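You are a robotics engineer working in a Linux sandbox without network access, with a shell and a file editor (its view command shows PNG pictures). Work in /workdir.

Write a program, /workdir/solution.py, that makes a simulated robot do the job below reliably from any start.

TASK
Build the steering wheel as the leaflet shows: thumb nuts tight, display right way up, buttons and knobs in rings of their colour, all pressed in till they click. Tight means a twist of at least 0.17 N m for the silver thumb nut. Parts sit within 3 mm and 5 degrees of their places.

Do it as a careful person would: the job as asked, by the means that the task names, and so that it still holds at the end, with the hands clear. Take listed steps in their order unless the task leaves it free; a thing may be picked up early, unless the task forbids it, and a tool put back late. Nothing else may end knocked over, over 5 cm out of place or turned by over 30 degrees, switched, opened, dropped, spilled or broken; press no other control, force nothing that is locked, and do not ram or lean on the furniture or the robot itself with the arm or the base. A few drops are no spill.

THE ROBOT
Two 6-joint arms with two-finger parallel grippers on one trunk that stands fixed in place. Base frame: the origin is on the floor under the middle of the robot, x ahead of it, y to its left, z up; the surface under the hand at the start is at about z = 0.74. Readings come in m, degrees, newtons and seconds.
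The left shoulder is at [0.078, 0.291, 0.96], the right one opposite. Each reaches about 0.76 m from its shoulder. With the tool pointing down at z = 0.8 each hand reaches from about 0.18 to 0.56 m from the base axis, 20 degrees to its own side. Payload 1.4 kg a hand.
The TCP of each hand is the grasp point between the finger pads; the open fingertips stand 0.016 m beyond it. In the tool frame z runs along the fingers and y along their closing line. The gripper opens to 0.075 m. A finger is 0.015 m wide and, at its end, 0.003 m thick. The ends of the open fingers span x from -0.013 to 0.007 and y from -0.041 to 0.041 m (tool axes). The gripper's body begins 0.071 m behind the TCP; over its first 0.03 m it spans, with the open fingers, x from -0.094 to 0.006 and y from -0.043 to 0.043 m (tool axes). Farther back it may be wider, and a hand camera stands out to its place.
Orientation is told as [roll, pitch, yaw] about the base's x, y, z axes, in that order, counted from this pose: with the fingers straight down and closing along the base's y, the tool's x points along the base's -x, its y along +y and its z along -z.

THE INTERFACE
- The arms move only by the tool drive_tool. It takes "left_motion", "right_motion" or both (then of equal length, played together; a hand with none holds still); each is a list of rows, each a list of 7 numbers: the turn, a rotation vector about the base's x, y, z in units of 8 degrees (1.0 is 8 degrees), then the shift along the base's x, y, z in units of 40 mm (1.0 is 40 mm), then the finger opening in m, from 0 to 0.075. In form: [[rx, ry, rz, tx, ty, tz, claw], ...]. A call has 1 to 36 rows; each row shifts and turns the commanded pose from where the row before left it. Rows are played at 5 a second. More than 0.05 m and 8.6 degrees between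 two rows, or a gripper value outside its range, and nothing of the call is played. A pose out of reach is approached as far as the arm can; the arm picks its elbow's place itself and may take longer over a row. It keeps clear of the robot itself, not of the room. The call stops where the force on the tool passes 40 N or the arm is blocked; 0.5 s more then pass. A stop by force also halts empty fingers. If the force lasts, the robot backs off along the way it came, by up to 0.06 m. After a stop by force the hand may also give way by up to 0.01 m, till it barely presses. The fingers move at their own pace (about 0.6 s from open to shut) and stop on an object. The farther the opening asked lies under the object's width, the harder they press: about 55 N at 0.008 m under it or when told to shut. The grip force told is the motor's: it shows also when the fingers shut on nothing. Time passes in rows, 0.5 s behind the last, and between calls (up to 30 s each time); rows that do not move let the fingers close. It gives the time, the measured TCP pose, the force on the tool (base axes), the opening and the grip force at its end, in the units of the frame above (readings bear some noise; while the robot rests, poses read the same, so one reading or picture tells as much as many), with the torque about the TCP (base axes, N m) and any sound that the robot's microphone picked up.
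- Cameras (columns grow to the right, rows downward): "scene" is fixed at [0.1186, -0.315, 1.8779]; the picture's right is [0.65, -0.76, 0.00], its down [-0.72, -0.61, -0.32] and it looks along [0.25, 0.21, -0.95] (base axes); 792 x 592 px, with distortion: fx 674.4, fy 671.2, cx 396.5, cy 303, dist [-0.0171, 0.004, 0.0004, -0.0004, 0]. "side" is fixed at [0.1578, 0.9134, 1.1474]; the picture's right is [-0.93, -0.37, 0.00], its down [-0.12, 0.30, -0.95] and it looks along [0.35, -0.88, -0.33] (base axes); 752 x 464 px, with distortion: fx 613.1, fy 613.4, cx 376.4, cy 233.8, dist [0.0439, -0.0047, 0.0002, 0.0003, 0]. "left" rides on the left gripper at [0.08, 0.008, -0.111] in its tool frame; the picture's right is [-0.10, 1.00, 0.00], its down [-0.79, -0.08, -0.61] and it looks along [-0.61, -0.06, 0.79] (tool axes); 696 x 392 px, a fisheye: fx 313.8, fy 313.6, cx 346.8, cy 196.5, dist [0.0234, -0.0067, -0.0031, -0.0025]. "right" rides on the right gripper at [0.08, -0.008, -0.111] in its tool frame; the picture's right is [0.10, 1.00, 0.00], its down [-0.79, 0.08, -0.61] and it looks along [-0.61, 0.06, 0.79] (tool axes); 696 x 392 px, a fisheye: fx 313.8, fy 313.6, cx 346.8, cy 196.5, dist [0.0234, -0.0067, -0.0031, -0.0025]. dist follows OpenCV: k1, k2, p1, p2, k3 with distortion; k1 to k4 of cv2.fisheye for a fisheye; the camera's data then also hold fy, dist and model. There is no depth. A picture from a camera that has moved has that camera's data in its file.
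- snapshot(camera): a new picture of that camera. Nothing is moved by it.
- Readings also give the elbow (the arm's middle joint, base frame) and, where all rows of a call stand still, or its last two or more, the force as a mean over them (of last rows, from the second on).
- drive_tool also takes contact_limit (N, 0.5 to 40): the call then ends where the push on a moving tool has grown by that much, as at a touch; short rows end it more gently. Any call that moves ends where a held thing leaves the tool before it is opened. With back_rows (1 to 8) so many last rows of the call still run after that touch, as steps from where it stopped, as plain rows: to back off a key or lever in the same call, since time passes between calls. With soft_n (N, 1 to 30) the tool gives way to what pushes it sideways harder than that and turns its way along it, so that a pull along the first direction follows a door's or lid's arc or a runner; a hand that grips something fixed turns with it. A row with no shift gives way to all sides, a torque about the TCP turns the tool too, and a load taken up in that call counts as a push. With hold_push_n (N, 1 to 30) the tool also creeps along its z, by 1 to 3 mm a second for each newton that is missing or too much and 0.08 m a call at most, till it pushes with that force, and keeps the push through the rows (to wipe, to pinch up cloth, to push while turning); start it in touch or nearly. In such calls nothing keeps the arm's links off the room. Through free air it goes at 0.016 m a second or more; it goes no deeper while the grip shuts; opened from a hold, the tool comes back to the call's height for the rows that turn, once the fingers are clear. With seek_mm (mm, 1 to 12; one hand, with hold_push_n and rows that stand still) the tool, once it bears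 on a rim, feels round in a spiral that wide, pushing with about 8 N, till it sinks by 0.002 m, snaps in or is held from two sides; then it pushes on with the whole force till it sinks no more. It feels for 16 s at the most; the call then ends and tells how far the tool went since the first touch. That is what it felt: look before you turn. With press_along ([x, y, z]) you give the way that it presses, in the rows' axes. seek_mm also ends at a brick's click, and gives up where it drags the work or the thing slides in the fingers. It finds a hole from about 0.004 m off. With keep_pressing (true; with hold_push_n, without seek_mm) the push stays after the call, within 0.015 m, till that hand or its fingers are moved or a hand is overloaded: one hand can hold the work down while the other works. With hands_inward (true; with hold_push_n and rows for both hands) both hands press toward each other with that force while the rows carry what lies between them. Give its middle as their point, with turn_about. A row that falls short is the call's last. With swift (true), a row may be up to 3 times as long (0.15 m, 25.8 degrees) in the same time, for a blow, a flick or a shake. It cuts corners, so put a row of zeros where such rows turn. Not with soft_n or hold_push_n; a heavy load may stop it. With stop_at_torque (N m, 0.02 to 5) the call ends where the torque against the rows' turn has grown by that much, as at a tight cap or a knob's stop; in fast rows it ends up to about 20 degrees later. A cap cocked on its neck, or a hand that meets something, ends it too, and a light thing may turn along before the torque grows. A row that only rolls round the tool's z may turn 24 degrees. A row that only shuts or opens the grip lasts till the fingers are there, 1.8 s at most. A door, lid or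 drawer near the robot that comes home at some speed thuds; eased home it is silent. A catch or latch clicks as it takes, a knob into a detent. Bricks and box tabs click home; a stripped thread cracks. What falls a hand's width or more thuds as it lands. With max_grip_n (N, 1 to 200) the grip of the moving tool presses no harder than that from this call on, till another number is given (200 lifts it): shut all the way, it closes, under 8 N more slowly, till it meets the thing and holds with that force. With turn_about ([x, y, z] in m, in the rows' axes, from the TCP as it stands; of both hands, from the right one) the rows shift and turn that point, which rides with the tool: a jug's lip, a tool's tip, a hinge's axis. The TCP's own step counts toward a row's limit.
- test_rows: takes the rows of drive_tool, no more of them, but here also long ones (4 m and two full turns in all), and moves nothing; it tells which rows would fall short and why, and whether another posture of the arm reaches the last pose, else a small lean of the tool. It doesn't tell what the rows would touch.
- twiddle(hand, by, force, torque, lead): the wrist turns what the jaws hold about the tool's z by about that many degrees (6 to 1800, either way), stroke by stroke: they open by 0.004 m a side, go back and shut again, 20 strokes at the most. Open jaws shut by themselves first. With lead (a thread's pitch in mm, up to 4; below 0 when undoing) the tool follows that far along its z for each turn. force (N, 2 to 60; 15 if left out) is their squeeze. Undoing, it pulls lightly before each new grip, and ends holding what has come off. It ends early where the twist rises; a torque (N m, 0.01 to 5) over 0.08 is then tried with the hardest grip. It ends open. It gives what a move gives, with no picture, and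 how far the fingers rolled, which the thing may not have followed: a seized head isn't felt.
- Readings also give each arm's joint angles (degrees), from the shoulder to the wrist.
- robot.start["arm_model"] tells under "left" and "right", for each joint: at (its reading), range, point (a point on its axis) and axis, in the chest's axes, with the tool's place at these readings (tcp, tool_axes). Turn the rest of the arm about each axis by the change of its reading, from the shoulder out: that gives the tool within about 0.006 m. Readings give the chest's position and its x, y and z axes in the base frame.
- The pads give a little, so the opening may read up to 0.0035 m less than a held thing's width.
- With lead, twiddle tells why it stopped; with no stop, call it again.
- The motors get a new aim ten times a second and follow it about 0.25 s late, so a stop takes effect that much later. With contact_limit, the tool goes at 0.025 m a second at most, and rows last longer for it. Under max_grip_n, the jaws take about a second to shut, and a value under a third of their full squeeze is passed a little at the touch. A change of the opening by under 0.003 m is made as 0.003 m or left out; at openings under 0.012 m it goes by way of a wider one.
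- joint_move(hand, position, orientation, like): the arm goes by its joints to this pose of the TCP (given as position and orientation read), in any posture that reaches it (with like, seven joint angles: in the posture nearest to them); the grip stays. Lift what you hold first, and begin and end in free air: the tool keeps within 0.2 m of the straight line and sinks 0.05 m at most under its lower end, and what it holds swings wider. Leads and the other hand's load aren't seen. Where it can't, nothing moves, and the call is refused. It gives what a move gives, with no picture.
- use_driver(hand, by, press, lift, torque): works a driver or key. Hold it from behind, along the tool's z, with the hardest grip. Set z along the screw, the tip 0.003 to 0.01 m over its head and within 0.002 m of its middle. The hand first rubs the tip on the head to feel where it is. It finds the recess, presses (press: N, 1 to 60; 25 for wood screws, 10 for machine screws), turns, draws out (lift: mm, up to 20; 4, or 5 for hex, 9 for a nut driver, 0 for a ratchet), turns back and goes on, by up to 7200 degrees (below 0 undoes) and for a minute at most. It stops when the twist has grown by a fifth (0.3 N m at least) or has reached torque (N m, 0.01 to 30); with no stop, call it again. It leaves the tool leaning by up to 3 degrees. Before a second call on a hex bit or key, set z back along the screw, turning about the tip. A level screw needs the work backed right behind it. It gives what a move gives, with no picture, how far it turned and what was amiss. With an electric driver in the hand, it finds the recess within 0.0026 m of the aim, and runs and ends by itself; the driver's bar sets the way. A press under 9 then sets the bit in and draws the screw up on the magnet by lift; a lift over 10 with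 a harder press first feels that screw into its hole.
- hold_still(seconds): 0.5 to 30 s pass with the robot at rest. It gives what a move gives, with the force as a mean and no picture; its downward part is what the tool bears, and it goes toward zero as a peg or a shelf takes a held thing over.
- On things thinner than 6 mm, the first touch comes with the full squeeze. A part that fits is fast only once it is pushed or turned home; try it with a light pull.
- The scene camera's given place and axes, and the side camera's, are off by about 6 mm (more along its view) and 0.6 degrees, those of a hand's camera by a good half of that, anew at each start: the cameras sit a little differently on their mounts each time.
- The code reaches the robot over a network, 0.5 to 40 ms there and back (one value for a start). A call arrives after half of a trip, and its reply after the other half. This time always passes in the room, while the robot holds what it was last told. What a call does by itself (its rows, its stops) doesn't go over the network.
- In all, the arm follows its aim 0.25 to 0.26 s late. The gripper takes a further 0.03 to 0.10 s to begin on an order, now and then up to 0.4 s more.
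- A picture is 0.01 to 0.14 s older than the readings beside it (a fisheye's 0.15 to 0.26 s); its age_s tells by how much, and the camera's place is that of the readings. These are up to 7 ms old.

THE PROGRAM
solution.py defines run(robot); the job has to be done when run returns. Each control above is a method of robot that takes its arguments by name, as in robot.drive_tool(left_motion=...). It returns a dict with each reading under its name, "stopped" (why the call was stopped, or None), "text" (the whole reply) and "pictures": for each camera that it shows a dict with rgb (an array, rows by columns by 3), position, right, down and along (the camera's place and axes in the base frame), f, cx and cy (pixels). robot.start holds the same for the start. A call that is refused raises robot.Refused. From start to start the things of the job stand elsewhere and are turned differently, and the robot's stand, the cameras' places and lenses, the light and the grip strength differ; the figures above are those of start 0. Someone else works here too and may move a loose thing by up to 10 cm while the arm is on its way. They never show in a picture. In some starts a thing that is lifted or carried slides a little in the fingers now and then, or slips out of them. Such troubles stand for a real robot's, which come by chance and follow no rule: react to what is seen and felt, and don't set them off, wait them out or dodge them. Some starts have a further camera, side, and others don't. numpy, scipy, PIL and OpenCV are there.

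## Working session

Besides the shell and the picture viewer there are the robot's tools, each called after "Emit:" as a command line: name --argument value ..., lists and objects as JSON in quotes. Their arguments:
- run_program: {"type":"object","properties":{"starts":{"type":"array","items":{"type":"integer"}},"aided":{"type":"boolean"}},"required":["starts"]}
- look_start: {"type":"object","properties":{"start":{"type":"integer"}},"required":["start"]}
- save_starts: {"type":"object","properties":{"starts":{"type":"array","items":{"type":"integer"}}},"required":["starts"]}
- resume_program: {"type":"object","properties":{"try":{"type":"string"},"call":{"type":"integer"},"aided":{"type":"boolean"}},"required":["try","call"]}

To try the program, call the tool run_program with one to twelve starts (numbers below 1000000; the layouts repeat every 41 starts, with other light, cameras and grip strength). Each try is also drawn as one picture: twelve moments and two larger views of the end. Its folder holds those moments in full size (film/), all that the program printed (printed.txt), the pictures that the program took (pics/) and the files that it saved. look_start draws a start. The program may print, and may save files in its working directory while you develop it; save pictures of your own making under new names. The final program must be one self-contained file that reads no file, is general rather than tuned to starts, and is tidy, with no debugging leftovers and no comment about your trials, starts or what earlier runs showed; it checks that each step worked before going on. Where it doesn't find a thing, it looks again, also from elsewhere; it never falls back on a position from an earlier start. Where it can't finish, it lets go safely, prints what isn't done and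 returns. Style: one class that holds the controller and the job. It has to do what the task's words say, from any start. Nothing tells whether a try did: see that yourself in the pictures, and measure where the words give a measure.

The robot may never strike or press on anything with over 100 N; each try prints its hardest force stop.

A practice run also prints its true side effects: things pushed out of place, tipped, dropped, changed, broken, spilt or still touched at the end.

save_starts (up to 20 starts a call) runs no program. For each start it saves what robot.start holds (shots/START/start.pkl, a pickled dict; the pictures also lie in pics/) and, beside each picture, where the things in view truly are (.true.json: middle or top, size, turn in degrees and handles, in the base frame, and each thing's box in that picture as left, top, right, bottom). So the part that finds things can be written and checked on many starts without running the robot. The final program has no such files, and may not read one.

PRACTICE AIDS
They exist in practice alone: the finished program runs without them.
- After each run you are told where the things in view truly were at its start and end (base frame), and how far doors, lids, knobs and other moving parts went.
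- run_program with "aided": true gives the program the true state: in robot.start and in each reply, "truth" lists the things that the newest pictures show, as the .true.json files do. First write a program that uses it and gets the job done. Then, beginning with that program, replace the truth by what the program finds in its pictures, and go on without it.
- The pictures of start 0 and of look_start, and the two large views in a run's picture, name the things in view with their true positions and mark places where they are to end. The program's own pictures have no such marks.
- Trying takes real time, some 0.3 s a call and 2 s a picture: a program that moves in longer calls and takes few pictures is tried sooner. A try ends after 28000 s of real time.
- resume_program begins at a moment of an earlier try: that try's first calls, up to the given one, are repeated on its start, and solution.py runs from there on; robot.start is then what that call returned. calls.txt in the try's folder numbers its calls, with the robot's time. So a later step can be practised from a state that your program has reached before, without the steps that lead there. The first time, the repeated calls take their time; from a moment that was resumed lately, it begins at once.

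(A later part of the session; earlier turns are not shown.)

```bash
cd /workdir && dev/L 023 49 0 3 130 | grep "spot\|search" | cut -c1-100; dev/L 023 49 64 69 150;  dev/M 023 49 3 97 102 104 cols=2 w=800
```

```text
[0] search ['jig', 'rack', 'tray', 'leaflet']
[3] spot s rack 0.83 p0.86 e0.93 r0 [249 -62 740 89 0] 
[3] spot s tray 0.78 p0.91 e0.70 r0 [451 -403 740 -90 0] 
[3] spot s jig 0.71 p0.75 e0.90 r0 [440 -92 740 -90 0] 
[3] spot s spacer 0.91 p0.91 e1.02 r0 [301 -296 740 97 0] | true [303 -296 747] y97 t0 bel-true [5.6
[3] spot s clamp plate 0.86 p0.95 e0.80 r0 [631 -486 740 -112 0] | true [614 -485 744] y-112 t0 bel-
[3] spot s paddle bar 0.72 p0.92 e0.57 r0 [224 231 762 -115 0] | true [222 227 764] y-116 t0 bel-tru
[3] spot s wheel plate 0.59 p0.63 e0.88 r0 [535 147 762 -90 0] | true [541 141 764] y-90 t0 bel-true
[3] spot s red button 1.01 p1.01 e1.02 r-1 [249 -86 758 101 0] | true [245 -88 758] y-91 t0 bel-true
[3] spot s purple knob 1.00 p1.00 e1.02 r-1 [417 -434 752 -94 0] | true [410 -435 755] y-90 t0 bel-t
[3] spot s display 0.85 p0.89 e0.95 r-1 [484 -464 752 -89 0] | true [477 -465 756] y-90 t0 bel-true 
[3] spot s orange button 0.83 p0.83 e0.99 r0 [206 -344 749 -170 90] | true [200 -345 749] y72 t90 be
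[3] spot s blue button 0.79 p0.81 e0.95 r1 [188 -77 749 145 73] | true [184 -78 749] y-26 t90 bel-tr
[3] spot s green button 0.79 p0.83 e0.90 r1 [194 -1 749 -107 73] | true [192 -4 749] y-31 t90 bel-tr
[3] spot s white button 0.76 p0.78 e0.93 r1 [191 -143 749 94 73] | true [187 -143 749] y-79 t90 bel-
[3] spot s yellow button 0.73 p0.76 e0.92 r0 [188 77 749 145 90] | true [183 76 749] y-27 t73 bel-tr
[3] spot s thumb nut 1 0.72 p0.72 e1.02 r0 [315 -184 740 25 0] | true [310 -186 746] y64 t0 bel-true
[3] spot s thumb nut 2 0.72 p0.72 e1.02 r0 [339 -108 740 -25 0] | true [334 -110 746] y-106 t0 bel-t
[3] spot s gold knob 0.72 p0.72 e1.02 r0 [310 -504 748 38 0] | true [303 -504 751] y-133 t0 bel-true
[3] spot s thumb nut 3 0.70 p0.70 e1.02 r0 [335 -41 740 14 0] | true [330 -44 746] y-40 t0 bel-true 
[3] spot s left grip 0.44 p0.60 e0.72 r0 [792 548 748 1 0] 
[64] d r n6 t138 [203 137 773 -26 -4 0] e78 {'contact_limit': 15} F [0.2 0.9 0.8] tz 0.0 w32.8 g0 
[65] d r n1 t138 [203 138 773 -26 -4 0] e78 F [0.2 -0.1 0.9] tz -0.02 w19.3 g56 
[66] d r n6 t140 [203 136 801 -26 -4 0] e76 F [0.5 0.5 -2.4] tz -0.03 w19.3 g56 
[67] see r paddle bar ok 0.71/0.72 n364 [-1.6 1. 0.6 0.1 0.1 0.5] sd [1.4 1.1 1.5 1.9 2.8 1.5] | true [222 226 789] y-115 t1 bel-true [-6.6 1.7 2.8] y
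[67] plan_load -> sqTrue w19.3 seat
[68] d r n18 t145 [460 -184 878 -1 -4 0] e56 F [1.4 0.1 0.1] tz -0.03 w19.3 g56 
[69] see r paddle bar ok WIDE 0.24/0.78 n337 [4.4 0.2 -12.5 -0.2 -26.6 -0.5] sd [4. 0.8 4. 2. 9. 3.] | true [442 -94 859] y-91 t26 bel-true [-6. -2.2 
[69] see r jig ok 0.96 n151 [-2.5 -2. -1.9 -0.2 0.3 0.2] sd [4.3 3.7 3.2 0.4 0.7 0.6] 
[69] look_at_work -> (([6.8, 1.4, 76.8]), 'tilt 26.3')
```

View /workdir/v/a.png

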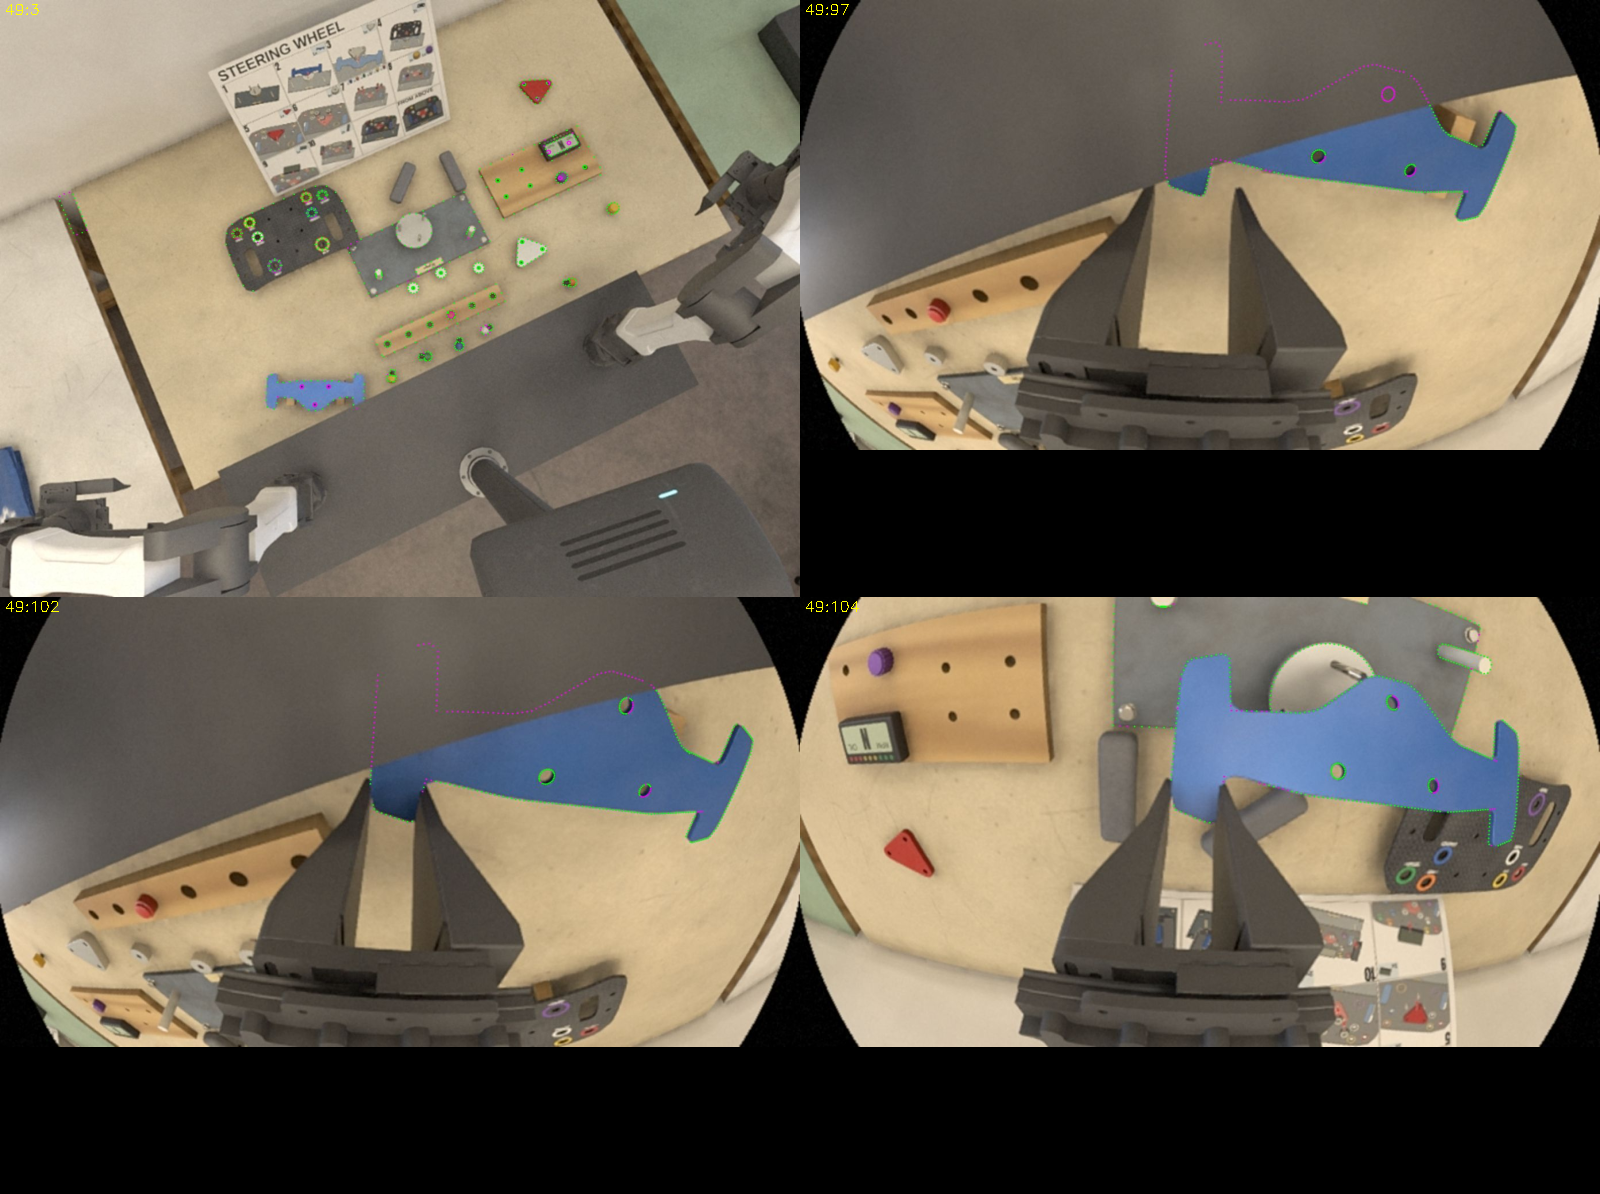

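```bash
cd /workdir && dev/L 023 41 158 210 175 | grep -v "see . \(left\|right\) fingers" | head -60
```

```text
[158] d l n14 t308 [172 561 971 70 8 0] e100 F [0.2 -1.1 -1.5] tz -0.02 w74.6 g0 
[159] d r n10 t311 [364 -478 937 -30 1 0] e79 F [-3.3 1.6 0.4] tz -0.02 w74.9 g0 
[161] d r n10 t313 [495 -301 911 0 20 0] e84 F [-0.9 -0.8 0.4] tz 0.03 w74.9 g0 
[164] d r n16 t318 [334 39 829 -30 49 -1] e81 F [-0.3 -0.8 0.6] tz 0.04 w74.9 g0 
[166] d r n16 t322 [262 -104 935 45 0 -1] e100 F [0.4 0.8 1.] tz -0.01 w74.9 g0 
[168] d r n9 t325 [357 -286 940 65 -9 0] e96 F [-1.7 -0.2 -0.4] tz 0.01 w74.9 g0 
[169] spot r clamp plate 0.55 p0.76 e0.44 r0 [199 -335 740 45 0] | true [215 -335 760] y-104 t90 bel-true [-9.9 -5.4 -16.] y45 t0
[169] search -> ['missing']
[169] plan -> right cost 0.77 tool [205 -339 756 53 -28 0] rel pitch 28 w55.8 seat
[170] d r n9 t327 [207 -330 851 32 -11 0] e139 F [0.1 0.3 0.2] tz 0.05 w74.9 g0 
[172] d r n21 t332 [204 -344 851 -59 -10 0] e139 F [-0.2 0.3 0.2] tz -0.01 w74.9 g0 
[174] d r n14 t336 [228 -338 848 -15 -20 1] e124 F [-0.7 0.4 1.7] tz -0.02 w74.9 g0 
[176] d r n14 t340 [201 -334 894 60 -9 0] e140 F [1. -0.8 0.2] tz -0.01 w74.9 g0 
[177] TROUBLE in inspect the clamp plate is not where it was
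[177] recover 
[178] d r n6 t342 [201 -335 933 60 -9 0] e132 F [-0.5 -0.4 -1.9] tz 0.0 w74.9 g0 
[178] ==== clamp plate t342
[178] search ['clamp plate']
[179] d r n22 t347 [167 -559 970 -69 7 -1] e101 F [0.4 1. -0.8] tz 0.04 w74.9 g0 
[181] d l n9 t350 [353 475 936 31 0 0] e83 F [-1.9 -2. -0.8] tz 0.02 w74.6 g0 
[183] d l n10 t352 [519 304 923 0 10 0] e52 F [-4. -0.1 -1.] tz 0.03 w74.6 g0 
[187] d l n11 t357 [374 177 850 -44 39 0] e138 F [1.2 -0.2 0.4] tz 0.0 w74.6 g0 
[189] d l n9 t360 [257 109 936 -46 0 0] e102 F [-0.2 1.7 0.] tz -0.01 w74.6 g0 
[191] d l n9 t362 [301 284 935 -5 0 0] e110 F [1.2 -0.4 0.4] tz 0.0 w74.6 g0 
[193] d l n14 t366 [171 561 970 70 8 0] e100 F [0.2 -1.3 -2.] tz -0.04 w74.6 g0 
[194] d r n10 t369 [365 -479 937 -30 1 0] e79 F [-2.8 1.1 -0.2] tz -0.01 w74.9 g0 
[196] d r n10 t371 [496 -303 909 0 19 0] e83 F [-1.8 0.9 0.1] tz -0.04 w74.9 g0 
[199] d r n16 t376 [334 38 828 -29 49 0] e83 F [0.1 0.9 0.7] tz 0.04 w74.9 g0 
[201] d r n16 t380 [262 -103 934 45 0 0] e101 F [1.8 1.7 1.1] tz 0.0 w74.9 g0 
[203] d r n9 t383 [355 -284 940 65 -9 0] e97 F [-2.3 -0.8 -1.2] tz -0.04 w74.9 g0 
[204] search -> ['missing', 'clamp plate']
[204] TROUBLE in locate the clamp plate is nowhere to be seen
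[204] recover 
[205] d r n6 t385 [357 -283 978 65 -9 0] e89 F [-0.9 -0.1 -1.6] tz 0.0 w74.9 g0 
[206] d r n22 t390 [167 -560 972 -69 7 0] e100 F [0. -0.3 0.1] tz -0.02 w74.9 g0 
[206] END t390
```

```bash
cd /workdir && grep -n "====\|TROUBLE\|plan" runs/023_start54/log.txt | cut -c1-170 | tail -14; dev/L 023 54 0 3 130 | grep clamp
```

```text
384:[265]   plan -> None
386:[265]   plan_drag -> right tool [ 748 -557  759 -105   20   60] move [-60.6  35.    0. ] from [ 770 -566  740   85    0] to [ 710 -531  740   85    0]
395:[274] ==== clamp plate  t510
396:[274]   plan -> None
402:[278]   plan -> None
404:[278]   plan_drag -> right tool [ 748 -556  759 -105   20   60] move [-60.6  35.    0. ] from [ 770 -566  740   85    0] to [ 709 -531  740   85    0]
413:[287] ==== clamp plate  t537
414:[287]   plan -> None
420:[291]   plan -> None
422:[291]   plan_drag -> right tool [ 751 -555  759  -90   30   60] move [-49.5  49.5   0. ] from [ 771 -566  740   84    0] to [ 722 -517  740   84    0]
431:[300] ==== clamp plate  t563
432:[300]   plan -> None
438:[304]   plan -> None
440:[304] TROUBLE in plan_drag no hand reaches the clamp plate
[3] spot s clamp plate 0.94 p0.98 e0.93 r0 [731 -561 740 84 0] | true [745 -576 744] y84 t0 bel-true [-6.1 14.2 0.] y84 t0
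[3] ==== clamp plate aside t8
```

```bash
cd /workdir && dev/L 023 41 125 146 175 | grep -v "see . \(left\|right\) fingers" | head -40; echo; dev/L 023 54 3 30 175 | grep -v "see . \(left\|right\) fingers" | grep -v "spot s" | head -8;  dev/L 023 54 258 290 175 | head -42
```

```text
[125] d l n1 t256 [476 71 802 0 6 -7] e63 F [0.2 0.1 0.2] tz -0.03 w39.8 g0 
[126] d l n6 t258 [477 71 839 0 6 -7] e58 F [0.9 -1.1 -0.4] tz 0.0 w39.8 g0 
[127] see l jig ok 0.93 n106 [0.7 1.5 1.5 0.1 -0.1 0.] sd [3.6 2.9 3.5 0.4 0.6 0.4] 
[127] seen_at_seat -> (([1.6, 0.1, -0.9, -0.5, -0.4, -0.2]), '| true [498 -46 800] y-90 t0 bel-true [-4. -1.6 0.] y-91 t0')
[127] ==== clamp plate t258
[127] plan -> right cost 0.59 tool [225 -357 756 -45 -20 0] rel pitch 20 w55.8 seat
[128] d l n23 t263 [171 562 972 70 8 0] e100 F [0.4 1. 0.2] tz 0.01 w39.8 g0 
[129] d r n17 t267 [237 -343 853 27 -10 1] e132 F [1. -0.2 1.3] tz 0.0 w74.9 g0 
[130] spot r clamp plate 0.99 p0.99 e1.00 r0 [226 -352 740 -53 0] | true [229 -356 744] y-53 t0 bel-true [-9.6 -1.3 -0.] y-53 t0
[131] d r n16 t271 [229 -361 852 -62 -10 -1] e132 F [0.9 -1.2 0.2] tz 0.03 w74.9 g0 
[132] see r clamp plate ok 0.92 n169 [-0.2 2.3 -1.3 0.3 0.4 -1.1] sd [4.3 3.2 1.5 0.5 0.6 0.7] | true [229 -356 744] y-53 t0 bel-true [-7.4 -0.5 -0.1] y-53 t0
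[132] plan -> right cost 0.60 tool [223 -356 756 -45 -20 0] rel pitch 20 w55.8 seat
[133] d r n6 t273 [224 -357 803 -46 -20 -1] e129 F [-0.6 0.5 0.3] tz 0.0 w68.9 g0 
[134] see r clamp plate ok 0.95 n206 [0.5 1. -0.8 -0. -0.1 0.5] sd [2.8 2. 1.3 0.5 0.6 0.5] | true [229 -356 744] y-53 t0 bel-true [-7.3 0.2 -0.1] y-53 t0
[135] d r n8 t276 [223 -356 778 -45 -20 0] e130 {'contact_limit': 15} F [-0.1 0.3 0.8] tz -0.02 w68.9 g0 
[136] see r clamp plate ok 0.92 n235 [-2. 1.1 0. 0.2 0.4 -0.1] sd [1.8 1.3 0.9 0.4 0.5 0.3] | true [229 -356 744] y-53 t0 bel-true [-7.2 0.1 -0.1] y-53 t0
[137] d r n5 t277 [223 -355 767 -45 -20 0] e131 {'contact_limit': 15} F [-1.4 0.3 0.2] tz -0.02 w68.9 g0 
[138] d r n6 t279 [221 -356 758 -45 -20 0] e131 {'contact_limit': 15} F [4.8 -2.3 11.4] tz 0.2 w68.9 g0 
[139] d r n1 t280 [220 -356 758 -45 -21 0] e131 F [1.2 -1.1 6.9] tz 0.03 w55.1 g54 
[140] d r n6 t282 [224 -358 788 -45 -19 0] e130 F [-0.5 0. -1.2] tz 0.0 w54.9 g54 
[141] see r clamp plate ok 0.76/0.82 n246 [0. 0.2 1.6 0.3 0.9 1.7] sd [1.3 1.3 1.5 2.4 2.4 1.5] | true [232 -359 774] y-51 t1 bel-true [-8. -0.3 1.3] y-51 t0
[141] plan_load -> sqTrue w54.9 seat
[142] d r n17 t284 [286 -336 851 -51 -16 0] e118 F [-1.9 0.9 0.1] tz 0.01 w0.0 g42 row 5: the held thing left the tool 
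[142] TROUBLE in drive the clamp plate slipped out of the fingers
[142] recover 
[143] d r n6 t286 [287 -337 889 -51 -16 0] e113 F [0.1 0. 0.3] tz -0.03 w0.0 g42 
[143] ==== clamp plate t286
[143] search ['clamp plate']
[144] d r n11 t289 [170 -559 970 -70 8 0] e101 F [-0.2 -0.2 -0.7] tz 0.01 w0.0 g42 
[146] d l n9 t292 [354 477 938 31 1 0] e82 F [-0.7 -1.6 0.2] tz 0.0 w74.6 g0 

[3] search -> ['missing']
[3] ==== clamp plate aside t8
[3] plan -> None
[4] d r n20 t20 [355 -112 844 -9 50 0] e139 F [0.4 -0.5 0.7] tz -0.01 w74.9 g0 
[5] see r jig ok WIDE 0.29/0.70 n271 [5.5 -23.8 -23. -1.6 4.1 -0.3] sd [17.4 25.5 22.7 3.2 2.8 2.8] 
[6] d r n11 t23 [431 -199 826 34 50 1] e140 F [-0.3 0.3 0.7] tz -0.05 w74.9 g0 
[7] see r jig ok 0.76/0.76 n334 [-2.3 9.3 -11.1 0.2 3.3 0.1] sd [5.3 5.3 6.4 0.5 1.2 0.7] 
[8] d r n12 t27 [511 -224 901 79 21 0] e65 F [-2.5 0.5 -0.5] tz 0.01 w74.9 g0 
[258] d r n5 t475 [738 -555 766 -105 21 61] e45 {'contact_limit': 15} F [-3.2 1.8 0.8] tz -0.03 w0.0 g44 
[259] d r n8 t478 [741 -556 757 -105 20 62] e43 {'hold_push_n': 3} F [-3.8 1.2 2.9] tz -0.01 w0.0 g44 
[260] d r n21 t482 [691 -528 752 -109 18 67] e76 {'hold_push_n': 6} F [4.3 -2.9 5.5] tz 0.04 w0.0 g44 
[261] d r n6 t484 [677 -522 758 -107 19 60] e80 F [1.7 -1.3 -1.4] tz -0.03 w0.0 g44 
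[261] ==== clamp plate t484
[261] plan -> None
[262] d r n22 t489 [587 -556 827 9 39 -3] e61 F [2.9 -2. 0.3] tz -0.03 w74.9 g0 
[263] see r tray NO 0.08/0.08 n230 [7. 1. 9.4 -0.3 -1. -0.] sd [3.6 4.2 3.8 0.5 0.6 0.7] 
[263] spot r clamp plate 0.50 p0.52 e0.91 r0 [772 -566 740 86 0] | true [752 -577 744] y84 t0 bel-true [27.6 10.3 -0.] y86 t0
[264] d r n10 t492 [655 -488 813 -35 49 -2] e66 F [-0.2 0.1 0.8] tz 0.04 w74.9 g0 
[265] see r clamp plate ok 0.87 n139 [-2.9 -1.9 -0.1 -0.2 0.2 -1.] sd [4.3 5.8 5.8 0.4 0.7 1.2] | true [752 -577 744] y84 t0 bel-true [26.1 9.9 0.] y85 t0
[265] plan -> None
[265] drag 
[265] plan_drag -> right tool [748 -557 759 -105 20 60] move [-60.6 35. 0.] from [770 -566 740 85 0] to [710 -531 740 85 0]
[266] d r n16 t497 [708 -545 777 -104 21 58] e64 F [-3.2 1.2 1.] tz -0.03 w0.0 g44 
[267] see r clamp plate ok 0.86 n212 [-0.6 -3.4 2.1 -0.6 -0.4 -0.8] sd [3.6 5.6 5.9 0.4 0.7 0.8] | true [752 -577 744] y84 t0 bel-true [25.1 9.3 -0.] y84 t0
[268] d r n7 t499 [730 -552 772 -105 21 60] e52 {'contact_limit': 15} F [-2.8 1.2 0.9] tz 0.02 w0.0 g44 
[270] see r clamp plate ok 0.81/0.81 n200 [0.9 1.7 0.9 0. 0. 0.4] sd [2.1 3. 4.3 0.3 0.5 0.4] | true [752 -577 744] y84 t0 bel-true [25.3 9.8 -0.] y85 t0
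[271] d r n5 t502 [739 -554 766 -105 20 60] e45 {'contact_limit': 15} F [-3.7 1.9 1.1] tz -0.01 w0.0 g44 
[272] d r n8 t504 [742 -556 757 -106 20 61] e42 {'hold_push_n': 3} F [-3.8 1.4 2.4] tz 0.04 w0.0 g44 
[273] d r n21 t509 [692 -528 752 -109 17 67] e76 {'hold_push_n': 6} F [4. -3.9 6.2] tz 0.07 w0.0 g44 
[274] d r n6 t510 [679 -522 760 -107 19 60] e80 F [1.5 -0.4 -2.6] tz 0.01 w0.0 g44 
[274] ==== clamp plate t510
[274] plan -> None
[275] d r n22 t516 [588 -555 826 9 39 -3] e61 F [-1.6 0. -0.6] tz -0.03 w74.9 g0 
[276] see r tray NO 0.08/0.09 n232 [6.3 1.4 9.2 -0.2 -0.7 -0.3] sd [3.5 4.2 3.8 0.5 0.6 0.7] 
[276] spot r clamp plate 0.50 p0.53 e0.90 r0 [771 -566 740 86 0] | true [752 -577 744] y84 t0 bel-true [27.1 10.9 -0.] y86 t0
[277] d r n10 t519 [654 -487 811 -35 49 -2] e66 F [-2.2 -0.1 0.8] tz 0.03 w74.9 g0 
[278] see r clamp plate ok 0.85 n139 [-2. -1.8 0.4 -0.1 0.1 -1.] sd [4.4 5.8 5.9 0.4 0.7 1.1] | true [752 -577 744] y84 t0 bel-true [25.9 10.4 -0.] y85 t0
[278] plan -> None
[278] drag 
[278] plan_drag -> right tool [748 -556 759 -105 20 60] move [-60.6 35. 0.] from [770 -566 740 85 0] to [709 -531 740 85 0]
[279] d r n16 t523 [707 -545 777 -104 21 58] e64 F [-1.9 0.9 1.7] tz -0.01 w0.0 g42 
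[280] see r clamp plate ok 0.85/0.85 n211 [0.9 -4.3 3.3 -0.6 -0.5 -0.8] sd [3.7 5.7 5.9 0.4 0.7 0.8] | true [752 -577 744] y84 t0 bel-true [25.8 9.2 -0.] y84 t0
[281] d r n7 t526 [732 -552 774 -104 21 61] e51 {'contact_limit': 15} F [-3.8 3. 1.5] tz 0.02 w0.0 g42 
[283] see r clamp plate ok 0.82/0.82 n226 [-0.1 1.9 -0.2 0.1 0.2 0.4] sd [2. 3. 4.1 0.3 0.5 0.4] | true [752 -577 744] y84 t0 bel-true [25.7 9.8 -0.] y85 t0
[284] d r n5 t529 [738 -555 765 -105 20 60] e45 {'contact_limit': 15} F [-3.1 2.3 1.7] tz -0.03 w0.0 g42 
[285] d r n8 t531 [741 -556 757 -106 19 61] e43 {'hold_push_n': 3} F [-3.7 1.5 2.6] tz 0.02 w0.0 g43 
[286] d r n21 t536 [693 -528 752 -110 17 67] e75 {'hold_push_n': 6} F [4.8 -3.3 6.] tz 0.05 w0.0 g42 
[287] d r n6 t537 [678 -522 759 -107 19 60] e80 F [2.4 -1. -1.5] tz -0.04 w0.0 g42 
[287] ==== clamp plate t537
[287] plan -> None
```

```bash
cd /workdir && for s in 43 50 67 80; do echo == $s; grep "==== thumb\|TROUBLE.*thumb\|plan_strokes" runs/023_start$s/log.txt | cut -c1-110; done
```

```text
== 43
[245] ==== thumb nut 1  t413
[276]   plan_strokes -> ('right', 'pitch 46', 27, 45)
[345] ==== thumb nut 2  t700
[377]   plan_strokes -> ('left', 'pitch 46', -27, 50)
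[456] TROUBLE in tighten the thumb nut 2 is not tight
[457] ==== thumb nut 3  t1031
[490]   plan_strokes -> ('left', 'pitch 46', -31, 55)
[552] ==== thumb nut 2  t1319
[552]   plan_strokes -> ('left', 'pitch 46', -27, 50)
== 50
[175] ==== thumb nut 1  t325
[205]   plan_strokes -> ('right', 'pitch 22', 20, 75)
[255] ==== thumb nut 2  t533
[286]   plan_strokes -> ('right', 'pitch 34', 26, 70)
[336] TROUBLE in tighten the thumb nut 2 is not tight
[337] ==== thumb nut 3  t771
[363]   plan_strokes -> ('right', 'pitch 10', 25, 90)
[410] TROUBLE in tighten the thumb nut 3 is not tight
[411] ==== thumb nut 2  t944
[411]   plan_strokes -> ('right', 'pitch 34', 26, 70)
[429] TROUBLE in tighten the thumb nut 2 is not tight
[430] ==== thumb nut 3  t976
[430]   plan_strokes -> ('right', 'pitch 10', 25, 90)
[451] ==== thumb nut 2  t1004
[451]   plan_strokes -> ('right', 'pitch 34', 26, 70)
== 67
[186] ==== thumb nut 1  t329
[218]   plan_strokes -> ('left', 'pitch 46', -28, 50)
[285] ==== thumb nut 2  t628
[314]   plan_strokes -> ('left', 'pitch 46', -23, 60)
[378] TROUBLE in tighten the thumb nut 2 is not tight
[379] ==== thumb nut 3  t918
[410]   plan_strokes -> ('left', 'pitch 38', -27, 60)
[467] ==== thumb nut 2  t1167
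[467]   plan_strokes -> ('left', 'pitch 42', -23, 55)
[1165] TROUBLE in confirm the thumb nut 2 does not sit at its seat
[1194] ==== thumb nut 2  t2378
[1200]   plan_strokes -> ('left', 'pitch 42', -23, 55)
[1268] TROUBLE in tighten the thumb nut 2 is not tight
[1269] ==== thumb nut 2  t2657
[1269]   plan_strokes -> ('left', 'pitch 42', -23, 55)
[1285] TROUBLE in tighten the thumb nut 2 is not tight
== 80
[216] ==== thumb nut 1  t388
[247]   plan_strokes -> ('right', 'pitch 46', 24, 55)
[307] ==== thumb nut 2  t657
[350] TROUBLE in confirm the thumb nut 2 does not sit at its seat
[351] ==== thumb nut 3  t729
[381]   plan_strokes -> ('right', 'pitch 42', 28, 60)
[439] ==== thumb nut 2  t1000
[473]   plan_strokes -> ('left', 'pitch 46', -30, 45)
[548] TROUBLE in tighten the thumb nut 2 is not tight
[549] ==== thumb nut 2  t1309
[549]   plan_strokes -> ('left', 'pitch 46', -30, 45)
[629] TROUBLE in tighten the thumb nut 2 is not tight
```

```bash
cd /workdir && dev/L 023 50 318 337 150 | cut -c1-150; dev/L 023 50 412 430 150;  dev/L 023 50 398 411 150
```

```text
[318] d r n23 t688 [541 -74 830 96 34 0] e46 {'swift': True} F [-3.9 -0.9 0.3] tz -0.04 w35.6 g0 
[319] d r n23 t693 [536 -63 830 -42 34 1] e51 {'swift': True, 'stop_at_torque': 0.3} F [-2.2 -1.5 -2.2] tz 0.05 w20.5 g23 
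[320] d r n23 t698 [540 -74 831 96 34 0] e46 {'swift': True} F [-3. -1.2 -0.1] tz -0.01 w35.6 g0 
[321] d r n23 t704 [536 -63 830 -42 35 0] e51 {'swift': True, 'stop_at_torque': 0.3} F [-1.9 -2.5 1.1] tz 0.04 w20.5 g23 
[322] d r n23 t709 [541 -73 830 96 34 0] e46 {'swift': True} F [-3.5 -1.6 1.2] tz -0.02 w35.6 g0 
[323] d r n23 t714 [536 -63 830 -42 35 1] e51 {'swift': True, 'stop_at_torque': 0.3} F [-1.4 -2.6 -0.8] tz 0.06 w20.5 g24 
[324] d r n23 t719 [539 -73 829 96 34 0] e47 {'swift': True} F [-3.7 -1.4 0.1] tz 0.0 w35.6 g0 
[325] d r n23 t725 [535 -63 830 -42 35 1] e50 {'swift': True, 'stop_at_torque': 0.3} F [-1.7 -2.3 -1.4] tz 0.03 w20.5 g23 
[326] d r n23 t730 [540 -73 829 96 34 0] e46 {'swift': True} F [-0.7 -0.2 0.9] tz -0.03 w35.6 g0 
[327] d r n23 t735 [536 -63 830 -42 34 0] e50 {'swift': True, 'stop_at_torque': 0.3} F [-1.1 -2.2 -2.2] tz 0.03 w20.5 g22 
[328] d r n23 t740 [541 -73 831 96 34 0] e45 {'swift': True} F [-2.2 -1.4 0.6] tz -0.03 w35.6 g0 
[329] d r n23 t746 [536 -63 830 -42 35 1] e50 {'swift': True, 'stop_at_torque': 0.3} F [-1.8 -3.2 -0.7] tz 0.03 w20.5 g23 
[330] d r n23 t752 [537 -74 826 96 34 1] e46 {'swift': True} F [3.6 -0.3 4.1] tz -0.01 w35.6 g0 
[331] d r n23 t758 [535 -62 827 -42 34 0] e48 {'swift': True, 'stop_at_torque': 0.3} F [-0.5 -2.9 -4.5] tz 0.03 w20.8 g30 
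[332] d r n23 t764 [540 -71 833 96 35 0] e47 {'swift': True} F [-3.1 -0.1 -0.1] tz -0.02 w35.6 g0 
[333] d r n23 t767 [542 -64 836 14 37 0] e84 {'swift': True, 'stop_at_torque': 0.3} F [-1.3 -0.2 1.2] tz 0.03 w16.8 g0 row 15: the held thing left the
[334] d r n1 t768 [543 -65 837 14 37 0] e84 F [-0.1 0.1 0.5] tz -0.05 w35.6 g0 
[335] d r n6 t770 [542 -64 873 14 37 0] e80 F [0.2 0.9 -1.] tz 0.02 w35.6 g0 
[336] see r wheel plate ok 0.89 n478 [0.3 0.9 0.3 0.2 -0. -0.] sd [3.4 3.8 4.1 0.5 0.6 0.6] | true [548 -95 800] y-90 t0 bel-true [-7.6 0.3 -0.2] y-90
[336] seen_at_seat -> (([0.1, -0. , 0.4, 0.2, 0.9, 0.]), '| true [547 -68 816] y-15 t0 bel-true [-7.6 0.2 0.2] y-90 t0')
[336] TROUBLE in tighten the thumb nut 2 is not tight
[336] recover 
[337] d r n6 t771 [544 -64 911 14 37 0] e74 F [0.9 -0.2 -1.2] tz 0.03 w35.6 g0 
[337] ==== thumb nut 3 t771
[337] plan -> right cost 0.03 tool [423 -111 759 11 12 0] rel pitch 12 w22.0 seat
[412] d r n9 t946 [532 -72 871 26 32 0] e79 F [3.2 1. -0.2] tz -0.01 w36.6 g0 
[413] see r wheel plate ok 0.89 n457 [1.4 2. 0.5 0.2 -0.3 0.2] sd [3.2 3.6 3.8 0.4 0.6 0.5] | true [548 -95 800] y-90 t0 bel-true [-7.6 0.3 -0.1] y-90
[414] d r n7 t948 [534 -70 854 26 34 0] e81 {'contact_limit': 15} F [-0.2 0.3 0.3] tz -0.04 w36.6 g0 
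[415] see r wheel plate ok 0.86 n464 [-1.4 -0.2 -1.6 -0. 0.2 -0.1] sd [1.6 1.5 2. 0.2 0.3 0.2] | true [548 -95 800] y-90 t0 bel-true [-7.5 0.4 -0.1] y
[416] d r n6 t950 [534 -71 842 26 34 0] e83 {'contact_limit': 15} F [-1.2 -0.4 0.] tz -0.05 w36.6 g0 
[417] d r n6 t952 [535 -69 832 26 34 0] e84 {'contact_limit': 15} F [-0.1 0.2 -0.5] tz -0.03 w36.6 g0 
[418] d r n7 t954 [538 -69 831 46 35 0] e82 {'swift': True} F [-1.8 -1. 0.2] tz -0.03 w36.6 g0 
[419] d r n7 t956 [535 -68 827 38 34 1] e83 {'swift': True} F [1.6 0.6 0.8] tz 0.02 w36.3 g0 
[420] d r n5 t957 [536 -67 828 27 34 1] e84 {'swift': True} F [-1.3 -1.2 0.3] tz 0.03 w36.6 g0 
[421] d r n4 t959 [535 -67 828 17 34 1] e84 {'swift': True} F [-0.2 0.1 -0.5] tz 0.0 w36.6 g0 
[422] d r n4 t960 [536 -66 830 8 34 1] e82 {'swift': True} F [-2.3 -1.7 0.4] tz 0.0 w36.6 g0 
[423] d r n10 t962 [538 -72 830 51 34 0] e80 {'swift': True} F [-1.9 -1.1 0.3] tz -0.06 w36.6 g0 
[424] d r n11 t965 [535 -67 830 3 34 1] e81 {'swift': True, 'stop_at_torque': 0.3} F [-2.4 -1.2 -0.9] tz 0.03 w21.1 g33 
[425] d r n11 t968 [538 -70 831 51 34 0] e80 {'swift': True} F [-3. -1.2 -0.4] tz 0.0 w36.0 g0 
[426] d r n11 t971 [545 -66 837 4 37 1] e81 {'swift': True, 'stop_at_torque': 0.3} F [1.4 -0.1 1.6] tz -0.01 w9.9 g1 row 11: the held thing left the t
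[427] d r n1 t972 [544 -67 836 3 37 1] e82 F [0.1 -0.2 0.2] tz 0.04 w35.6 g0 
[428] d r n6 t974 [545 -67 872 3 36 0] e77 F [1. 0.7 -1.1] tz -0.03 w35.6 g0 
[429] see r wheel plate ok 0.93 n457 [-0. 0.9 0.6 0.1 -0. -0.1] sd [3.4 3.8 4.1 0.5 0.6 0.5] | true [548 -95 800] y-90 t0 bel-true [-7.6 0.4 -0.1] y-9
[429] seen_at_seat -> (([0.1, 0.1, 0.4, -0.1, 0.7, 0.1]), '| true [547 -68 816] y-27 t0 bel-true [-7.5 0.3 0.3] y-90 t0')
[429] TROUBLE in tighten the thumb nut 2 is not tight
[429] recover 
[430] d r n6 t976 [546 -68 911 3 37 0] e71 F [0.2 0.1 0.] tz -0.03 w35.6 g0 
[430] ==== thumb nut 3 t976
[430] plan_strokes -> ('right', 'pitch 10', 25, 90)
[398] d r n17 t906 [502 -92 830 -64 11 1] e57 {'swift': True, 'stop_at_torque': 0.3} F [2.6 1.6 3.] tz 0.03 w20.8 g19 
[399] d r n17 t910 [503 -97 830 115 10 0] e55 {'swift': True} F [-2. -1.2 -0.4] tz -0.02 w35.6 g0 
[400] d r n17 t914 [502 -92 830 -63 11 1] e57 {'swift': True, 'stop_at_torque': 0.3} F [-0.4 -0.3 -1.] tz 0.07 w20.8 g23 
[401] d r n17 t918 [503 -96 830 115 10 0] e55 {'swift': True} F [0.5 0.2 -0.4] tz 0.0 w35.6 g0 
[402] d r n17 t922 [502 -93 830 -63 11 1] e57 {'swift': True, 'stop_at_torque': 0.3} F [0.4 -0.8 0.4] tz 0.03 w20.8 g23 
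[403] d r n17 t926 [504 -97 832 115 10 0] e54 {'swift': True} F [-1.9 -1.1 -0.3] tz -0.03 w35.6 g0 
[404] d r n17 t931 [501 -91 831 -63 10 1] e57 {'swift': True, 'stop_at_torque': 0.3} F [-3.4 -1.6 0.] tz 0.09 w21.5 g33 
[405] d r n17 t935 [503 -96 830 115 10 0] e56 {'swift': True} F [1.1 0.8 0.5] tz -0.04 w36.3 g0 
[406] d r n17 t938 [516 -94 830 -10 14 1] e58 {'swift': True, 'stop_at_torque': 0.3} F [-2.6 -0.6 -0.1] tz -0.01 w18.5 g0 row 12: the held thing left 
[407] d r n1 t939 [516 -94 831 -9 15 1] e58 F [-2.1 -1.3 -0.5] tz 0.0 w36.6 g0 
[408] d r n6 t941 [516 -94 868 -9 14 1] e51 F [-1.9 -0.1 -0.7] tz -0.01 w36.6 g0 
[410] see r wheel plate ok 0.95 n461 [-0.5 1.5 -0.1 0.1 0. 0.2] sd [3.3 3.7 3.9 0.4 0.6 0.6] | true [548 -95 800] y-90 t0 bel-true [-7.6 0.3 -0.1] y-9
[410] seen_at_seat -> (([0.2, 0.1, 0.5, -0.2, 0.7, 0.]), '| true [511 -95 816] y-99 t0 bel-true [-7.6 0.2 0.2] y-90 t0')
[410] TROUBLE in tighten the thumb nut 3 is not tight
[410] recover 
[411] d r n6 t944 [516 -94 912 -9 15 1] e40 F [-3.3 -1.5 -0.4] tz -0.01 w36.6 g0 
[411] ==== thumb nut 2 t944
[411] plan_strokes -> ('right', 'pitch 34', 26, 70)
```

```bash
cd /workdir && dev/L 023 67 366 379 150 | cut -c1-150; dev/L 023 67 1158 1166 170;  dev/L 023 67 1206 1222 120; dev/L 023 67 1256 1268 150
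```

```text
[366] d l n23 t889 [586 73 829 37 46 0] e46 {'swift': True} F [-2.6 2.4 0.1] tz -0.01 w35.5 g0 
[367] d l n23 t894 [591 83 829 -81 46 1] e50 {'swift': True, 'stop_at_torque': 0.3} F [-2.4 -1.6 -3.2] tz 0.06 w20.5 g23 
[368] d l n17 t898 [560 91 822 -4 41 5] e84 {'swift': True} F [-18.9 7.1 17.9] tz -0.35 w35.2 g0 
[369] d l n7 t900 [570 91 819 -10 42 2] e86 {'swift': True} F [-15.9 4.5 15.8] tz -0.1 w13.8 g0 
[370] d l n4 t901 [570 90 818 -20 41 0] e87 {'swift': True} F [-13.7 6.9 14.3] tz -0.1 w13.8 g0 
[371] d l n4 t902 [573 90 818 -30 42 -2] e86 {'swift': True} F [-15.6 9.2 10.6] tz -0.1 w14.1 g0 
[372] d l n4 t904 [575 91 818 -39 42 -3] e84 {'swift': True} F [-12.7 8.4 7.4] tz -0.07 w14.1 g0 
[373] d l n16 t907 [559 88 822 35 44 10] e43 {'swift': True} F [-14.4 6.1 3.] tz -0.18 w35.2 g0 
[374] d l n23 t912 [611 71 836 -78 49 -5] e18 {'swift': True, 'stop_at_torque': 0.3} F [-1.8 0.4 0.6] tz -0.01 w17.3 g0 
[375] d l n1 t914 [608 72 834 -78 49 -5] e19 F [0. -0.2 0.1] tz 0.01 w36.2 g0 
[376] d l n7 t915 [610 69 845 -77 50 -6] e16 F [0. 0.2 -0.9] tz -0.01 w36.2 g0 {'left hand out of reach, ': 'row 3 (row 3: the arm is stretched; short
[378] see l wheel plate ok 0.80/0.82 n707 [4. -0. 2.2 -0.3 -0.4 0.] sd [3.4 3.7 4.8 0.4 0.8 0.5] | true [598 54 800] y-90 t0 bel-true [-6.1 -6. -0.3] 
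[378] seen_at_seat -> (([-0.1, -0.1, 0.8, -0.3, 0.3, -0.1]), '| true [597 82 817] y28 t0 bel-true [-5.9 -7. -0.9] y-90 t0')
[378] TROUBLE in tighten the thumb nut 2 is not tight
[378] recover 
[379] d l n6 t918 [607 69 887 -77 52 -3] e32 F [-2.5 0.2 -1.9] tz 0.02 w36.2 g0 
[379] ==== thumb nut 3 t918
[379] plan -> left cost 0.11 tool [455 31 759 -27 28 0] rel pitch 28 w22.0 seat
[1160] see r wheel plate ok 0.84/0.86 n176 [2.9 -0.4 0.5 -0. -0.4 -0.2] sd [3.9 3.7 5.2 0.4 0.8 0.5] | true [598 54 800] y-90 t0 bel-true [-5.6 -6. -0.1] y-90 t0
[1160] seen_at_seat -> (None, '| true [597 82 816] y-158 t0 bel-true [-5.4 -7. 0.2] y-90 t0')
[1161] d r n19 t2348 [535 81 850 -8 49 -1] e42 F [3.5 1.7 -0.2] tz 0.03 w74.9 g0 
[1165] see r wheel plate ok 0.73/0.43 n200 [-1.3 2. 3.5 0.4 -0.1 -0.1] sd [3.1 4.2 5. 0.6 0.6 0.5] | true [598 54 800] y-90 t0 bel-true [-5.7 -6.1 -0.2] y-90 t0
[1165] seen_at_seat -> (None, '| true [597 82 816] y-158 t0 bel-true [-5.5 -7.1 0.2] y-90 t0')
[1165] TROUBLE in confirm the thumb nut 2 does not sit at its seat
[1206] d l n6 t2403 [586 77 830 -23 42 0] e80 {'contact_limit': 15} F [-1.8 -0.5 1.1] tz -0.02 w35.8 g0 
[1207] d l n7 t2405 [589 73 831 -3 43 0] e76 {'swift': True} F [-3.2 1.1 -0.4] tz -0.03 w35.8 g0 
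[1208] d l n7 t2407 [588 77 827 -11 42 0] e79 {'swift': True} F [2.6 -0.9 0.4] tz 0.04 w35.8 g0 
[1209] d l n4 t2408 [589 77 828 -21 42 0] e80 {'swift': True} F [0.2 0.4 0.2] tz 0.08 w35.8 g0 
[1210] d l n4 t2410 [589 79 827 -31 42 0] e80 {'swift': True} F [-0.3 0. -0.4] tz 0.01 w35.8 g0 
[1211] d l n4 t2411 [590 80 831 -41 42 0] e77 {'swift': True} F [-0.4 0.9 1.3] tz -0.01 w35.8 g0 
[1212] d l n11 t2414 [588 73 830 2 42 -1] e74 {'swift': True} F [-2.5 1.6 0.2] tz -0.04 w35.8 g0 
[1213] d l n12 t2416 [589 79 830 -45 42 0] e76 {'swift': True, 'stop_at_torque': 0.3} F [-1.4 -0.8 -1.1] tz 0.24 w20.5 g
[1214] d l n12 t2420 [587 75 830 2 42 0] e75 {'swift': True} F [-1.1 1.4 0.7] tz -0.04 w36.5 g0 
[1215] d l n12 t2423 [589 79 830 -45 42 0] e76 {'swift': True, 'stop_at_torque': 0.3} F [-2.7 -0.8 -0.6] tz 0.23 w20.5 g
[1216] d l n16 t2426 [587 72 829 32 41 0] e47 {'swift': True} F [-3.7 2.2 -0.8] tz -0.03 w35.5 g0 
[1217] d l n21 t2431 [591 82 829 -76 42 0] e50 {'swift': True, 'stop_at_torque': 0.3} F [-2.6 -0.4 -2.2] tz 0.14 w21.8 g
[1218] d l n20 t2436 [587 72 829 32 42 0] e48 {'swift': True} F [-1.5 2.1 0.6] tz 0.0 w35.8 g0 
[1219] d l n21 t2440 [591 82 829 -75 42 0] e51 {'swift': True, 'stop_at_torque': 0.3} F [-3.5 -0.5 -0.9] tz 0.06 w21.8 g
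[1220] d l n20 t2445 [587 71 831 32 42 0] e47 {'swift': True} F [-4.5 2.2 0.4] tz -0.03 w35.8 g0 
[1221] d l n21 t2450 [591 81 830 -76 42 0] e51 {'swift': True, 'stop_at_torque': 0.3} F [-2. -0.2 -1.6] tz 0.11 w21.8 g2
[1222] d l n20 t2454 [588 71 832 32 42 0] e46 {'swift': True} F [-3.4 2.7 -0.1] tz -0.03 w35.8 g0 
[1256] d l n20 t2628 [586 72 831 32 42 0] e48 {'swift': True} F [-3.7 1.4 -0.4] tz -0.06 w35.8 g0 
[1257] d l n21 t2633 [591 80 830 -76 43 0] e52 {'swift': True, 'stop_at_torque': 0.3} F [-3.1 -1.5 -2.6] tz 0.16 w22.1 g24 
[1258] d l n15 t2637 [561 90 823 -4 36 5] e77 {'swift': True} F [-14.6 4.7 13.8] tz -0.27 w35.5 g0 
[1259] d l n7 t2638 [570 90 820 -10 38 2] e80 {'swift': True} F [-13.3 5.6 15.1] tz -0.05 w15.4 g0 
[1260] d l n4 t2640 [571 89 819 -20 37 0] e81 {'swift': True} F [-11.7 6.3 12.6] tz -0.09 w15.4 g0 
[1261] d l n4 t2641 [573 90 819 -30 38 -1] e80 {'swift': True} F [-14. 9. 8.9] tz -0.03 w15.4 g0 
[1262] d l n4 t2642 [575 91 819 -39 38 -2] e78 {'swift': True} F [-9.1 8.1 6.4] tz -0.03 w15.7 g0 
[1263] d l n15 t2646 [560 92 824 23 39 11] e55 {'swift': True} F [0.7 -2.5 3.5] tz -0.03 w35.5 g0 row 14: the force on the tool passed its limit at 40
[1264] d l n21 t2650 [594 98 822 -76 37 0] e43 {'swift': True, 'stop_at_torque': 0.3} F [-4.8 5.5 -1.5] tz 0.02 w18.2 g0 
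[1265] d l n1 t2651 [591 82 828 -78 41 -1] e42 F [-1.1 1.3 -0.3] tz 0.01 w36.5 g0 
[1266] d l n6 t2653 [595 81 870 -78 41 -1] e28 F [-4.2 1.2 -0.6] tz 0.03 w36.5 g0 
[1268] see l wheel plate ok 0.82/0.69 n165 [-0. -1.3 -0.1 -0.1 -0.1 -0.3] sd [3.6 3.8 4.7 0.4 0.8 0.5] | true [598 54 800] y-90 t0 bel-true [-5.6 -6.1
[1268] seen_at_seat -> (([0.1, -0.1, 0.3, -0.7, -0. , 0.]), '| true [597 82 816] y-164 t0 bel-true [-5.4 -7.1 0.6] y-90 t0')
[1268] TROUBLE in tighten the thumb nut 2 is not tight
[1268] recover 
```

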